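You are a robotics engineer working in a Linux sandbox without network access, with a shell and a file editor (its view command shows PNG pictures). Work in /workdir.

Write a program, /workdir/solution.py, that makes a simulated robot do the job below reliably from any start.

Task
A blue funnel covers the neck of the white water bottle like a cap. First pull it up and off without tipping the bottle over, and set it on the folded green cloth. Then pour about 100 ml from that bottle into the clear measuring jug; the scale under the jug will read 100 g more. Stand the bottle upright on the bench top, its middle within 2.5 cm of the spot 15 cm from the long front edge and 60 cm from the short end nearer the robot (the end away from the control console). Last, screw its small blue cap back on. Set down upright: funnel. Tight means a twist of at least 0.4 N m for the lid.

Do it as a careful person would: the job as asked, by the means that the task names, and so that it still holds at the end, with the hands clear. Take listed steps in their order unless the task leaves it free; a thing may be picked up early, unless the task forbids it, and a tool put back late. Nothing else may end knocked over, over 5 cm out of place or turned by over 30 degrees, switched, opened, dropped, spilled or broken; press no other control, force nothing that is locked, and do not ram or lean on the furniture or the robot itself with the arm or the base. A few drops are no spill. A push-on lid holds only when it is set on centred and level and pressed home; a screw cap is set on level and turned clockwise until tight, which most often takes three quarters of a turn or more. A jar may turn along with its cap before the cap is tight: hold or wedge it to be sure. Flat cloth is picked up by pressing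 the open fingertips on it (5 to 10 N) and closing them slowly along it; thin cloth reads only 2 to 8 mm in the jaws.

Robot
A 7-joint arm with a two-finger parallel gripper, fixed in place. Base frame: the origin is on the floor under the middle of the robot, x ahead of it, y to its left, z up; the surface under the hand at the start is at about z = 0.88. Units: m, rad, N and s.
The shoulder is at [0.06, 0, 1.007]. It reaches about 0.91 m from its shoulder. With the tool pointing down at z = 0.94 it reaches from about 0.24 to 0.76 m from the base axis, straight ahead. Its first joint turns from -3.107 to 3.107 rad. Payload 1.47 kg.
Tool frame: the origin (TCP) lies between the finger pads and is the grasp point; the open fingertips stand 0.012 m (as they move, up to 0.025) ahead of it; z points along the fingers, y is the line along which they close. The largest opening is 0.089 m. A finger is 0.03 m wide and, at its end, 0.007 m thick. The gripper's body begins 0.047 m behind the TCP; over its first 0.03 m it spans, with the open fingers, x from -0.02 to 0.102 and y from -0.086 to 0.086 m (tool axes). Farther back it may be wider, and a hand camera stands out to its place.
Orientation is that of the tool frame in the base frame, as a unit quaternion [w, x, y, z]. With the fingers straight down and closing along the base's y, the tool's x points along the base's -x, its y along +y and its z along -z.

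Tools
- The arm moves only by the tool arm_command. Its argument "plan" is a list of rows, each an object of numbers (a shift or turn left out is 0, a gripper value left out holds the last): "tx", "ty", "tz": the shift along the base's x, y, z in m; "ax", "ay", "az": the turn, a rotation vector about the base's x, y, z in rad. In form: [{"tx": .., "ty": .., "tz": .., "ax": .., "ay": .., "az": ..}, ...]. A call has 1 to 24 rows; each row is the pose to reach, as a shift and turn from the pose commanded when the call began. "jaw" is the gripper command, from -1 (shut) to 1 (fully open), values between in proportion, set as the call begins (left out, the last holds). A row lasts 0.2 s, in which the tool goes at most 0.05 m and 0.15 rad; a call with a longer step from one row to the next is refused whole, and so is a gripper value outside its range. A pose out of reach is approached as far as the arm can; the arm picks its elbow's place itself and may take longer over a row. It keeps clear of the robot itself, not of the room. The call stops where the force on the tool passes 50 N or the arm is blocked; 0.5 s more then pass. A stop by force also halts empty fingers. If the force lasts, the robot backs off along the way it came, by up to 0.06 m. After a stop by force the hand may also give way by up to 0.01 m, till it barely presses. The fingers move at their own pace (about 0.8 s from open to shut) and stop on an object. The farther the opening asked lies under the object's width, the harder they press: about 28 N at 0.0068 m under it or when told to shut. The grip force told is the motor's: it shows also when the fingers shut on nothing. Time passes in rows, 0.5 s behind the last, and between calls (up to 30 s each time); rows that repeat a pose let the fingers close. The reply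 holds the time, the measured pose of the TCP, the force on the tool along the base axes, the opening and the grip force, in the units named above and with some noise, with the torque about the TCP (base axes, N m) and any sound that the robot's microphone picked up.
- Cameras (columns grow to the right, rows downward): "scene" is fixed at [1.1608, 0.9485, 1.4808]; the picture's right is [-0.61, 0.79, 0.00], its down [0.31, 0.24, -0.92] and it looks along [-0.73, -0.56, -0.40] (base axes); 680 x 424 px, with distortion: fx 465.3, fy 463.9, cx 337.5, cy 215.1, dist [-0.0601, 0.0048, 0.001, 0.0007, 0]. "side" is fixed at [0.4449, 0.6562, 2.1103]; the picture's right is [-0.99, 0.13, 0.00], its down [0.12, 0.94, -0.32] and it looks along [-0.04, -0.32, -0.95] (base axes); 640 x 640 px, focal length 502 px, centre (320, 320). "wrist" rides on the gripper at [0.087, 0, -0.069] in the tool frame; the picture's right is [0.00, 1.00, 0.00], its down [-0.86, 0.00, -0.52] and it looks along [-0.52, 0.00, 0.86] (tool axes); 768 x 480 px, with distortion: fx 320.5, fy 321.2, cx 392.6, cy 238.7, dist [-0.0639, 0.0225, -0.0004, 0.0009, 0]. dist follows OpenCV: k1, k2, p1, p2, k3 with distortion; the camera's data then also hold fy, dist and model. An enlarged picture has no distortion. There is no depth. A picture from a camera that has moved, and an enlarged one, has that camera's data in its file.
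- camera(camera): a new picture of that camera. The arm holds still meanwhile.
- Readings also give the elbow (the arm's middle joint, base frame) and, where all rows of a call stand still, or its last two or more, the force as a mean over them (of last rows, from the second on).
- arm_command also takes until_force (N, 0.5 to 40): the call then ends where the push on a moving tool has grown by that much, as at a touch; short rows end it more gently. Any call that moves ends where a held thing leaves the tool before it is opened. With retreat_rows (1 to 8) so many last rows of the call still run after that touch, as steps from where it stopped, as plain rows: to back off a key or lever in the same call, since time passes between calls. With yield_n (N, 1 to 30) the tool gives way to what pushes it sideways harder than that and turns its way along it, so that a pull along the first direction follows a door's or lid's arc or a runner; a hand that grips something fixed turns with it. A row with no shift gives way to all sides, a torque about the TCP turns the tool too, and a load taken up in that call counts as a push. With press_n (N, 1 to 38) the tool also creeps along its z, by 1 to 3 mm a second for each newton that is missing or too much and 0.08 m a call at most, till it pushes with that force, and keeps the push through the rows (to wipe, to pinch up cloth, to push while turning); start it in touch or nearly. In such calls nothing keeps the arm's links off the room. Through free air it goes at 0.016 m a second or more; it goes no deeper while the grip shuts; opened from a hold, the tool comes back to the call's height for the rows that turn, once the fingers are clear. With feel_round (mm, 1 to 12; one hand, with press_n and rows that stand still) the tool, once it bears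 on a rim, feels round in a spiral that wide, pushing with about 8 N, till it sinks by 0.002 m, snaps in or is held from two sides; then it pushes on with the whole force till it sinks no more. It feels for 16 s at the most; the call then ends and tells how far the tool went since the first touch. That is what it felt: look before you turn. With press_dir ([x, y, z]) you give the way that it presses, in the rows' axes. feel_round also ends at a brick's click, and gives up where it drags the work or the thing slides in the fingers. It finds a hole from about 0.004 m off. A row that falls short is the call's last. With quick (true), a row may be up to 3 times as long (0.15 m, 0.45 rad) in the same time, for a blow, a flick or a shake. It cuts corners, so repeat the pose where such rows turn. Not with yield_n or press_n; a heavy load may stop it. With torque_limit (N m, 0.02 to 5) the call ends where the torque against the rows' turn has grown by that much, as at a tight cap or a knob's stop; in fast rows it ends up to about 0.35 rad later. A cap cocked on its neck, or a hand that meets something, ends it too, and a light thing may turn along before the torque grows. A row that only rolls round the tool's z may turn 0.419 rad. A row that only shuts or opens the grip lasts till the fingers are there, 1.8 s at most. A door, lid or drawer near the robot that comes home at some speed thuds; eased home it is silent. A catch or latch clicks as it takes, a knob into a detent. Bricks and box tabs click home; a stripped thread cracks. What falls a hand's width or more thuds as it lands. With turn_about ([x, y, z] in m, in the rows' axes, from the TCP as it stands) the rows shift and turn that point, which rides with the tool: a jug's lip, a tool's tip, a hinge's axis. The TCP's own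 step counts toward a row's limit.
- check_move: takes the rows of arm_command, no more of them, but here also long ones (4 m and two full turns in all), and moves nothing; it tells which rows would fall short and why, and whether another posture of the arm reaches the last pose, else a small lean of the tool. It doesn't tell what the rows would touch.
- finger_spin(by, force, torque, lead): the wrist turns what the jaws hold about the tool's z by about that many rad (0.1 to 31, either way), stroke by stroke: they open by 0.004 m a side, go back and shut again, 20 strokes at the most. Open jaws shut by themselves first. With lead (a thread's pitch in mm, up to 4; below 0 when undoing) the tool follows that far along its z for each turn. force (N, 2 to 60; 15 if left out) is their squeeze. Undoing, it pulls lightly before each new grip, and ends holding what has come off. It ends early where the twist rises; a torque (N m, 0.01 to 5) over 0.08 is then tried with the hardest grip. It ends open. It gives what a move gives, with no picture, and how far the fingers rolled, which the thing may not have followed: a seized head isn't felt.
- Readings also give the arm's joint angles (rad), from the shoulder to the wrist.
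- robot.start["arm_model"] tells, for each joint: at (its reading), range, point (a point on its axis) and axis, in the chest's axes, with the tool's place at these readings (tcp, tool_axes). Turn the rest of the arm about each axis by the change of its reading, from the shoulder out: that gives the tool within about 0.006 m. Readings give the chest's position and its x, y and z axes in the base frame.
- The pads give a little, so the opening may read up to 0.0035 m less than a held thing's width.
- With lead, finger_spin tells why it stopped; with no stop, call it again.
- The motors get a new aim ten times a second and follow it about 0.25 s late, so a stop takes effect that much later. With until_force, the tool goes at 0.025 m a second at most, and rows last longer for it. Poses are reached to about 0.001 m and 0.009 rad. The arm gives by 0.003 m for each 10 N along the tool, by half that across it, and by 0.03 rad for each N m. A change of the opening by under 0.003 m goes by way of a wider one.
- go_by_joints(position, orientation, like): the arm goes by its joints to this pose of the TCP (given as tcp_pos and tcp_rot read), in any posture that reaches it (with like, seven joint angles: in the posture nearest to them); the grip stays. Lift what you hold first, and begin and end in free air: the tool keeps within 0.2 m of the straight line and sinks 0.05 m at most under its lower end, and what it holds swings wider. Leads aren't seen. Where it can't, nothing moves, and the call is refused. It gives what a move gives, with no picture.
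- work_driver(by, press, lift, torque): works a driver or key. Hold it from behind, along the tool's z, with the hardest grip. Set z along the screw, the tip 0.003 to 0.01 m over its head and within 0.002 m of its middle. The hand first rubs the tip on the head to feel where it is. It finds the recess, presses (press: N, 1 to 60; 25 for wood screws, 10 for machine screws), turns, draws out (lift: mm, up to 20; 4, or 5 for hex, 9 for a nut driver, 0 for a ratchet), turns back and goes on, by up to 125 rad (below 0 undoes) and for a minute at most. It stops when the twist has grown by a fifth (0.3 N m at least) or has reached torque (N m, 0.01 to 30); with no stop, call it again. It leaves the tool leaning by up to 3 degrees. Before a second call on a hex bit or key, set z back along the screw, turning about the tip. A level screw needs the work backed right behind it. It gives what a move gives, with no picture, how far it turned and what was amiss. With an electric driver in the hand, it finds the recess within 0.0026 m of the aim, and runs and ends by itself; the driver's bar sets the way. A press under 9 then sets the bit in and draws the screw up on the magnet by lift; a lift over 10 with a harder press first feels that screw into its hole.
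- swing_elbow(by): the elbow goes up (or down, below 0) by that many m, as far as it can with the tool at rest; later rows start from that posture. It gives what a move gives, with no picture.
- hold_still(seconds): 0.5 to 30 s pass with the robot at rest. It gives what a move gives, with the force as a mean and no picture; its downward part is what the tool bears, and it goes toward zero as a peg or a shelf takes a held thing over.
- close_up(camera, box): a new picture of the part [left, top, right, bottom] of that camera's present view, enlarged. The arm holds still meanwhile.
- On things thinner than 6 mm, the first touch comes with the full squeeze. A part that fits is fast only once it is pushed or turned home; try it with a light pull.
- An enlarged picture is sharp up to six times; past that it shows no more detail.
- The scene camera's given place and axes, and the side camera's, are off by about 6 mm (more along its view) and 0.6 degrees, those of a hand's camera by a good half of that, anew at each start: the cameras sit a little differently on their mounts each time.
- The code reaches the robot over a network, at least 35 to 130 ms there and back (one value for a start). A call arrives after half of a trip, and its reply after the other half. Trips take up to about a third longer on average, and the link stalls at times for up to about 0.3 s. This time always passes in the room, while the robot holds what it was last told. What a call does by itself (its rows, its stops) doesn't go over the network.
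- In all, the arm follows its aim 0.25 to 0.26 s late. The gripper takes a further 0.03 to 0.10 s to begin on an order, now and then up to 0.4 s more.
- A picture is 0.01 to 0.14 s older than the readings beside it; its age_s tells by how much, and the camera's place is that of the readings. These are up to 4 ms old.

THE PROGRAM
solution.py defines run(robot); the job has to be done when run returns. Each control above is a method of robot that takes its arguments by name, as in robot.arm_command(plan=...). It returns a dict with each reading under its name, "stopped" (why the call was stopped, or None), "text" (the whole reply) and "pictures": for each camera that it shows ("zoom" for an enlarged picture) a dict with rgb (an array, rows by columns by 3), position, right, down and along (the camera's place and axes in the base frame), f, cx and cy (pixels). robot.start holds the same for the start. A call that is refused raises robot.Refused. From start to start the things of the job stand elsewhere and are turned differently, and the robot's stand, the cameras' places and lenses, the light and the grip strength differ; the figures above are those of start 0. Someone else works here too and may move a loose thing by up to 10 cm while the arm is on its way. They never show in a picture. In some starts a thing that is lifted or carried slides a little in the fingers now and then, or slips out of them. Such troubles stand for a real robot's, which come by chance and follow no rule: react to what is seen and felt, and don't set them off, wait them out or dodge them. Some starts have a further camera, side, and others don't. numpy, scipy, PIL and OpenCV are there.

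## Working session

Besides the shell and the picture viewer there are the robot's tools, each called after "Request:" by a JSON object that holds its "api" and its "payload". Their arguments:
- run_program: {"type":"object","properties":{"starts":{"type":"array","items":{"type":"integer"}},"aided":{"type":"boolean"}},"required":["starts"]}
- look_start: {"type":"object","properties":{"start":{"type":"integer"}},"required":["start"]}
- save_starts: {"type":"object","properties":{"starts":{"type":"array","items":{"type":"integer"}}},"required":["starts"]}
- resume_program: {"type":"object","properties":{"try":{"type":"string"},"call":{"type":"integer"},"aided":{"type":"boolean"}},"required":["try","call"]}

Start 0 reads:
clock: 0.0
tcp_pos: [0.3898, 0.0395, 1.2548]
tcp_rot: [0.0, 0.001, 1.0, 0.0]
ft_force: [-0.5, 0.3, 0.2]
torque: [0.04, 0.04, -0.03]
gripper_width: 0.0889
grip_force: 0.0
joint angles: [1.555, -0.586, -0.777, 1.445, -0.463, 2.087, -2.513]
elbow: [0.0939, -0.1305, 1.2733]
chest position: [-0.0001, 0.0002, 1.0071]
chest axes: [[1.0, -0.0002, 0.0], [0.0002, 1.0, 0.0], [0.0, 0.0, 1.0]]
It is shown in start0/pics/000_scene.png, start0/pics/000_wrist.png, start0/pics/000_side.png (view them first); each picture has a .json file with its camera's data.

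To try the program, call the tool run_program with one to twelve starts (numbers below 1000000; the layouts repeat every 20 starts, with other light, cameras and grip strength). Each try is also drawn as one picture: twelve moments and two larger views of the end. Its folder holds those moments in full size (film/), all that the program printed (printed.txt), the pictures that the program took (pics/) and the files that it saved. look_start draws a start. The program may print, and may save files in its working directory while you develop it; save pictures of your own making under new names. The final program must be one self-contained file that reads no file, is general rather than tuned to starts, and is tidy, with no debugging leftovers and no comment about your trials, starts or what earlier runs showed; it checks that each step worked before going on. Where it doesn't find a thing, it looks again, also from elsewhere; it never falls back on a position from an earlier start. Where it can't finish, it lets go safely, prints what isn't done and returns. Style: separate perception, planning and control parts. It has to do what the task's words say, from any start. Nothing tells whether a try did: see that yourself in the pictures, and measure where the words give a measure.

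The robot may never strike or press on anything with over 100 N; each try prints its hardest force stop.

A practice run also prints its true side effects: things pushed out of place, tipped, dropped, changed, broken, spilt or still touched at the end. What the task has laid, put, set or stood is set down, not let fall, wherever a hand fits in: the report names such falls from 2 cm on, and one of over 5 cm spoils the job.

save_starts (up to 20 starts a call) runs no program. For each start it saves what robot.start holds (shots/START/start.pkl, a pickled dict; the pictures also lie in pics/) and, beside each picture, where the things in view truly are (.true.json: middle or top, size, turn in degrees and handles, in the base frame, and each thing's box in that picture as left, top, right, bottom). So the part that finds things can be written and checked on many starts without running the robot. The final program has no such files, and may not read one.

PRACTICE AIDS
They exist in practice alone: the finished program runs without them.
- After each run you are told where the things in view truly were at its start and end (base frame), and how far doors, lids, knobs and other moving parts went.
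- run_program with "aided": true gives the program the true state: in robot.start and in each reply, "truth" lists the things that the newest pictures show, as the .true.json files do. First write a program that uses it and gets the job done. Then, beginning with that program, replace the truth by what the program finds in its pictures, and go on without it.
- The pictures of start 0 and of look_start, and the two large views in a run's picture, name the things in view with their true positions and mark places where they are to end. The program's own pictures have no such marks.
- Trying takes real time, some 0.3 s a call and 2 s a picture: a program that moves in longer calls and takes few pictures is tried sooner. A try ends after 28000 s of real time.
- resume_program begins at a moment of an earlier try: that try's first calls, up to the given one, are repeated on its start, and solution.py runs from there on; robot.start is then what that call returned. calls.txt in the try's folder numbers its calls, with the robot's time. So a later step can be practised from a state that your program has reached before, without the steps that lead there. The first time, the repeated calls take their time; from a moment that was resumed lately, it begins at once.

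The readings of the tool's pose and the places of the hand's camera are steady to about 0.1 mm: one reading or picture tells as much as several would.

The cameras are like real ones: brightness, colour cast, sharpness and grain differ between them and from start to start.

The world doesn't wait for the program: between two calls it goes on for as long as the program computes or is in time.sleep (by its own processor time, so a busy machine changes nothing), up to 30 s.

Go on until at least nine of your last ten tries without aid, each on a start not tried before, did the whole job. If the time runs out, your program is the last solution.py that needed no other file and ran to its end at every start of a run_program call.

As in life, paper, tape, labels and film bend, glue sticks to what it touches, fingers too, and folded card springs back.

```bash
cd /workdir; ls -laR . | head -50; cat start0/pics/*.json; nproc; free -g; python3 -V; pip list 2>/dev/null
```

```text
.:
total 16
drwxr-xr-x  4 agent agent 4096 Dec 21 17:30 .
drwxr-xr-x 22 root  root  4096 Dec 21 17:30 ..
drwxr-xr-x  2 agent agent 4096 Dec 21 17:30 pics
drwxr-xr-x  3 agent agent 4096 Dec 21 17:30 start0

./pics:
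total 8
drwxr-xr-x 2 agent agent 4096 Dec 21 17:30 .
drwxr-xr-x 4 agent agent 4096 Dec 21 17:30 ..

./start0:
total 12
drwxr-xr-x 3 agent agent 4096 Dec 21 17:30 .
drwxr-xr-x 4 agent agent 4096 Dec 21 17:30 ..
drwxr-xr-x 2 agent agent 4096 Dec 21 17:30 pics

./start0/pics:
total 1264
drwxr-xr-x 2 agent agent   4096 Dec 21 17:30 .
drwxr-xr-x 3 agent agent   4096 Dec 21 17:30 ..
-rw-r--r-- 1 agent agent    275 Jan  1  1970 000_scene.json
-rw-r--r-- 1 agent agent 337934 Jan  1  1970 000_scene.png
-rw-r--r-- 1 agent agent    196 Jan  1  1970 000_side.json
-rw-r--r-- 1 agent agent 511054 Jan  1  1970 000_side.png
-rw-r--r-- 1 agent agent    272 Jan  1  1970 000_wrist.json
-rw-r--r-- 1 agent agent 418884 Jan  1  1970 000_wrist.png
{"position": [1.1608, 0.9485, 1.4808], "right": [-0.6096, 0.7927, 0.0], "down": [0.3142, 0.2416, -0.9181], "along": [-0.7278, -0.5596, -0.3964], "f": 465.3, "cx": 337.5, "cy": 215.1, "fy": 463.9, "dist": [-0.0601, 0.0048, 0.001, 0.0007, 0], "model": "radial", "age_s": 0.025}{"position": [0.4449, 0.6562, 2.1103], "right": [-0.9915, 0.1305, 0.0], "down": [0.1235, 0.9387, -0.3219], "along": [-0.042, -0.3191, -0.9468], "f": 502.5, "cx": 320.0, "cy": 320.0, "age_s": 0.03}{"position": [0.3033, 0.0377, 1.3245], "right": [0.0005, 1.0, 0.0005], "down": [0.855, -0.0006, 0.5186], "along": [0.5186, 0.0002, -0.855], "f": 320.5, "cx": 392.6, "cy": 238.7, "fy": 321.2, "dist": [-0.0639, 0.0225, -0.0004, 0.0009, 0], "model": "radial", "age_s": 0.014}2
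               total        used        free      shared  buff/cache   available
Mem:               3           0           3           0           0           3
Swap:              0           0           0
Python 3.13.15
```

View /workdir/start0/pics/000_scene.png

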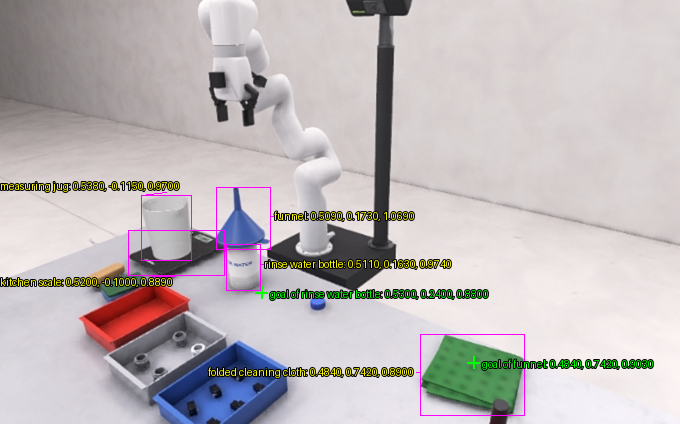

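View /workdir/start0/pics/000_wrist.png

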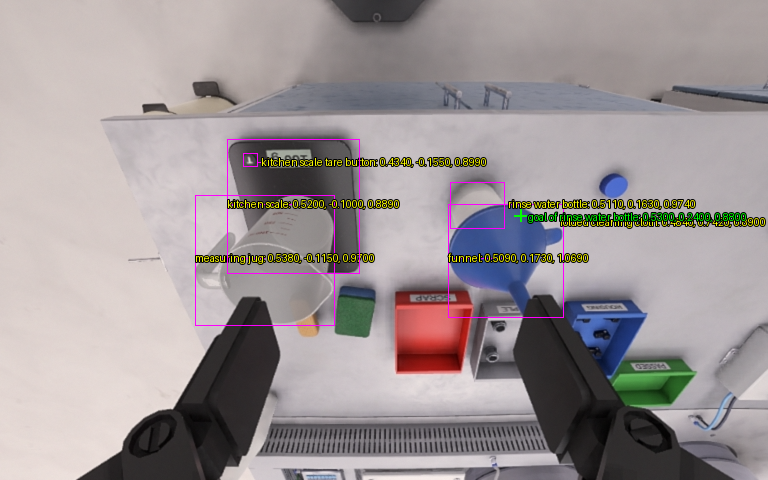

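View /workdir/start0/pics/000_side.png

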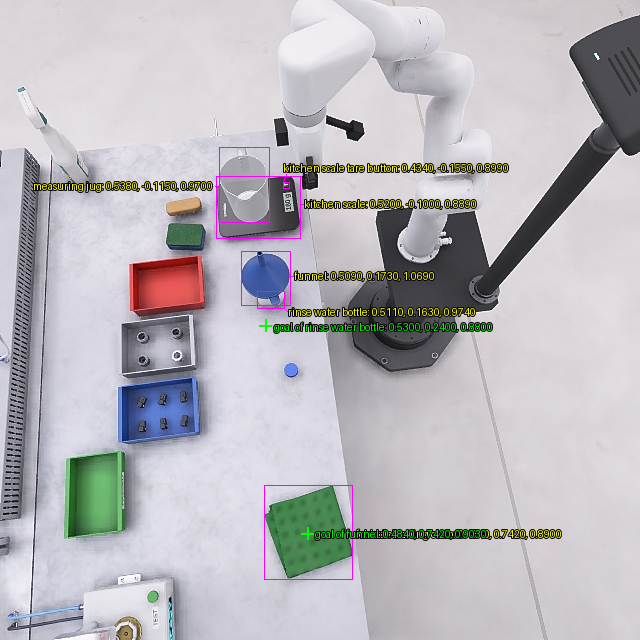

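Request:
{"api": "save_starts", "payload": {"starts": [0,1,2,3,4,5,6,7,8,9,10,11,12,13,14,15,16,17,18,19]}}

```text
shots/0: start.pkl, pics/000_scene.true.json, pics/000_wrist.true.json, pics/000_side.true.json
shots/1: start.pkl, pics/000_scene.true.json, pics/000_wrist.true.json, pics/000_side.true.json
shots/2: start.pkl, pics/000_scene.true.json, pics/000_wrist.true.json, pics/000_side.true.json
shots/3: start.pkl, pics/000_scene.true.json, pics/000_wrist.true.json, pics/000_side.true.json
shots/4: start.pkl, pics/000_scene.true.json, pics/000_wrist.true.json, pics/000_side.true.json
shots/5: start.pkl, pics/000_scene.true.json, pics/000_wrist.true.json, pics/000_side.true.json
shots/6: start.pkl, pics/000_scene.true.json, pics/000_wrist.true.json, pics/000_side.true.json
shots/7: start.pkl, pics/000_scene.true.json, pics/000_wrist.true.json, pics/000_side.true.json
shots/8: start.pkl, pics/000_scene.true.json, pics/000_wrist.true.json, pics/000_side.true.json
shots/9: start.pkl, pics/000_scene.true.json, pics/000_wrist.true.json, pics/000_side.true.json
shots/10: start.pkl, pics/000_scene.true.json, pics/000_wrist.true.json, pics/000_side.true.json
shots/11: start.pkl, pics/000_scene.true.json, pics/000_wrist.true.json, pics/000_side.true.json
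shots/12: start.pkl, pics/000_scene.true.json, pics/000_wrist.true.json, pics/000_side.true.json
shots/13: start.pkl, pics/000_scene.true.json, pics/000_wrist.true.json, pics/000_side.true.json
shots/14: start.pkl, pics/000_scene.true.json, pics/000_wrist.true.json, pics/000_side.true.json
shots/15: start.pkl, pics/000_scene.true.json, pics/000_wrist.true.json, pics/000_side.true.json
shots/16: start.pkl, pics/000_scene.true.json, pics/000_wrist.true.json, pics/000_side.true.json
shots/17: start.pkl, pics/000_scene.true.json, pics/000_wrist.true.json, pics/000_side.true.json
shots/18: start.pkl, pics/000_scene.true.json, pics/000_wrist.true.json, pics/000_side.true.json
shots/19: start.pkl, pics/000_scene.true.json, pics/000_wrist.true.json, pics/000_side.true.json
```

```bash
cd /workdir; python3 -c "
import numpy, scipy, cv2, PIL
print(numpy.__version__, scipy.__version__, cv2.__version__, PIL.__version__)
import matplotlib"; ls -R shots | head -40
```

```text
2.3.5 1.16.1 4.12.0 12.3.0
shots:
0
1
10
11
12
13
14
15
16
17
18
19
2
3
4
5
6
7
8
9

shots/0:
pics
start.pkl

shots/0/pics:
000_scene.json
000_scene.png
000_scene.true.json
000_side.json
000_side.png
000_side.true.json
000_wrist.json
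000_wrist.png
000_wrist.true.json

shots/1:
pics
start.pklTraceback (most recent call last):
  File "<string>", line 4, in <module>
    import matplotlib
ModuleNotFoundError: No module named 'matplotlib'
```

```bash
cd /workdir; cat shots/0/pics/000_scene.true.json; echo; cat shots/0/pics/000_wrist.true.json; echo; python3 -c "
import pickle
d=pickle.load(open('shots/0/start.pkl','rb'))
for k,v in d.items():
    if k=='pictures':
        for c,p in v.items(): print(c,{a:(b if a!='rgb' else b.shape) for a,b in p.items()})
    else: print(k,v)
"
```

```text
{"time_s": 0.0, "things": [{"name": "funnel", "centre": [0.509, 0.173, 1.069], "size": [0.135, 0.115, 0.125], "yaw": 104.0, "tilt": 0, "foot_top_z": [1.007, 1.132], "box": [216, 187, 270, 249]}, {"name": "folded cleaning cloth", "centre": [0.484, 0.742, 0.89], "size": [0.161, 0.168, 0.02], "yaw": 101.0, "tilt": 0, "foot_top_z": [0.879, 0.901], "box": [420, 334, 524, 415]}, {"name": "rinse water bottle", "centre": [0.511, 0.163, 0.974], "size": [0.072, 0.072, 0.188], "yaw": 104.0, "tilt": 0, "foot_top_z": [0.88, 1.068], "box": [226, 244, 260, 290]}, {"name": "measuring jug", "centre": [0.538, -0.115, 0.97], "size": [0.173, 0.12, 0.145], "yaw": -90.0, "tilt": 0, "foot_top_z": [0.898, 1.043], "handles": [[0.538, -0.195, 0.978]], "box": [141, 195, 191, 260]}, {"name": "bench top", "top": [0.6, 0.6, 0.88], "size": [1.6, 0.34], "yaw": -90.0}, {"name": "kitchen scale tare button", "centre": [0.434, -0.155, 0.899], "handles": [[0.434, -0.155, 0.901]], "moves": "slides", "axis": [0.0, 0.0, -1.0], "now": -0.0, "shut_open": [0.0, 0.002]}, {"name": "kitchen scale", "centre": [0.52, -0.1, 0.889], "size": [0.17, 0.22, 0.018], "yaw": -90.0, "tilt": 0, "foot_top_z": [0.88, 0.898], "box": [128, 230, 224, 275]}]}
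{"time_s": 0.0, "things": [{"name": "funnel", "centre": [0.509, 0.173, 1.069], "size": [0.135, 0.115, 0.125], "yaw": 104.0, "tilt": 0, "foot_top_z": [1.007, 1.132], "box": [448, 204, 563, 317]}, {"name": "folded cleaning cloth", "centre": [0.484, 0.742, 0.89], "size": [0.161, 0.168, 0.02], "yaw": 101.0, "tilt": 0, "foot_top_z": [0.879, 0.901], "box": [770, 200, 788, 240]}, {"name": "rinse water bottle", "centre": [0.511, 0.163, 0.974], "size": [0.072, 0.072, 0.188], "yaw": 104.0, "tilt": 0, "foot_top_z": [0.88, 1.068], "box": [450, 182, 504, 228]}, {"name": "measuring jug", "centre": [0.538, -0.115, 0.97], "size": [0.173, 0.12, 0.145], "yaw": -90.0, "tilt": 0, "foot_top_z": [0.898, 1.043], "handles": [[0.538, -0.195, 0.978]], "box": [195, 195, 334, 325]}, {"name": "bench top", "top": [0.6, 0.6, 0.88], "size": [1.6, 0.34], "yaw": -90.0}, {"name": "kitchen scale tare button", "centre": [0.434, -0.155, 0.899], "handles": [[0.434, -0.155, 0.901]], "moves": "slides", "axis": [0.0, 0.0, -1.0], "now": -0.0, "shut_open": [0.0, 0.002], "box": [243, 153, 257, 166]}, {"name": "kitchen scale", "centre": [0.52, -0.1, 0.889], "size": [0.17, 0.22, 0.018], "yaw": -90.0, "tilt": 0, "foot_top_z": [0.88, 0.898], "box": [227, 139, 359, 273]}]}
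stopped None
text clock: 0.0
tcp_pos: [0.3898, 0.0395, 1.2548]
tcp_rot: [0.0, 0.001, 1.0, 0.0]
ft_force: [-0.5, 0.3, 0.2]
torque: [0.04, 0.04, -0.03]
gripper_width: 0.0889
grip_force: 0.0
joint angles: [1.555, -0.586, -0.777, 1.445, -0.463, 2.087, -2.513]
elbow: [0.0939, -0.1305, 1.2733]
chest position: [-0.0001, 0.0002, 1.0071]
chest axes: [[1.0, -0.0002, 0.0], [0.0002, 1.0, 0.0], [0.0, 0.0, 1.0]]
clock 0.0
tcp_pos [0.3898, 0.0395, 1.2548]
tcp_rot [0.0, 0.001, 1.0, 0.0]
ft_force [-0.5, 0.3, 0.2]
torque [0.04, 0.04, -0.03]
gripper_width 0.0889
grip_force 0.0
joint angles [1.555, -0.586, -0.777, 1.445, -0.463, 2.087, -2.513]
elbow [0.0939, -0.1305, 1.2733]
chest position [-0.0001, 0.0002, 1.0071]
chest axes [[1.0, -0.0002, 0.0], [0.0002, 1.0, 0.0], [0.0, 0.0, 1.0]]
scene {'position': array([1.1608, 0.9485, 1.4808]), 'right': array([-0.6096,  0.7927,  0.    ]), 'down': array([ 0.3142,  0.2416, -0.9181]), 'along': array([-0.7278, -0.5596, -0.3964]), 'f': 465.3, 'cx': 337.5, 'cy': 215.1, 'fy': 463.9, 'dist': array([-0.0601,  0.0048,  0.001 ,  0.0007,  0.    ]), 'model': 'radial', 'age_s': 0.025, 'rgb': (424, 680, 3)}
wrist {'position': array([0.3033, 0.0377, 1.3245]), 'right': array([5.e-04, 1.e+00, 5.e-04]), 'down': array([ 8.550e-01, -6.000e-04,  5.186e-01]), 'along': array([ 5.186e-01,  2.000e-04, -8.550e-01]), 'f': 320.5, 'cx': 392.6, 'cy': 238.7, 'fy': 321.2, 'dist': array([-0.0639,  0.0225, -0.0004,  0.0009,  0.    ]), 'model': 'radial', 'age_s': 0.014, 'rgb': (480, 768, 3)}
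side {'position': array([0.4449, 0.6562, 2.1103]), 'right': array([-0.9915,  0.1305,  0.    ]), 'down': array([ 0.1235,  0.9387, -0.3219]), 'along': array([-0.042 , -0.3191, -0.9468]), 'f': 502.5, 'cx': 320.0, 'cy': 320.0, 'age_s': 0.03, 'rgb': (640, 640, 3)}
arm_model {'at': [1.55509, -0.58626, -0.7765, 1.44601, -0.46251, 2.08794, -2.51345], 'range': [[-3.05433, 3.05433], [-2.02458, 2.05949], [-3.05433, 3.05433], [-0.05236, 3.15905], [-3.05433, 3.05433], [-1.65806, 3.10669], [-3.05433, 3.05433]], 'point': [[0.06, 0.0, 0.0], [0.06, 0.0, 0.0], [0.0575, -0.1621, 0.2441], [0.0947, -0.1315, 0.2648], [0.3281, -0.005, 0.4947], [0.3281, -0.005, 0.4947], [0.3897, 0.0397, 0.3978]], 'axis': [[0.0, 0.0, 1.0], [-0.9999, 0.0157, 0.0], [-0.0087, -0.5532, 0.833], [-0.7042, 0.5948, 0.3877], [0.7034, 0.5098, 0.4953], [-0.5869, 0.8096, 0.0001], [0.0008, 0.0007, -1.0]], 'slides': [False, False, False, False, False, False, False], 'tcp': [0.3898, 0.0398, 0.248], 'tool_axes': [[-1.0, 0.0008, -0.0008], [0.0008, 1.0, 0.0007], [0.0008, 0.0007, -1.0]]}
```

```bash
cd /workdir; cat > mont.py <<'E'
import sys,cv2,numpy as np
def mont(files,out,cols,w):
    ims=[]
    for f in files:
        im=cv2.imread(f) if isinstance(f,str) else f
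        if im is None: im=np.zeros((100,100,3),np.uint8)
        s=w/im.shape[1]
        im=cv2.resize(im,(w,int(im.shape[0]*s)),interpolation=cv2.INTER_AREA if s<1 else cv2.INTER_CUBIC)
        if isinstance(f,str): cv2.putText(im,f[-28:],(3,14),0,0.45,(0,0,255),1)
        ims.append(im)
    h=max(i.shape[0] for i in ims)
    rows=(len(ims)+cols-1)//cols
    M=np.zeros((rows*h,cols*w,3),np.uint8)
    for k,i in enumerate(ims):
        M[k//cols*h:k//cols*h+i.shape[0],k%cols*w:k%cols*w+w]=i
    cv2.imwrite(out,M)
if __name__=='__main__':
    mont(sys.argv[4:],sys.argv[1],int(sys.argv[2]),int(sys.argv[3]))
E
mkdir -p v; python3 mont.py v/a.png 4 480 $(for i in $(seq 0 19); do echo shots/$i/pics/000_wrist.png; done); python3 mont.py v/b.png 4 480 $(for i in $(seq 0 19); do echo shots/$i/pics/000_scene.png; done)
```

```text
(no output)
```

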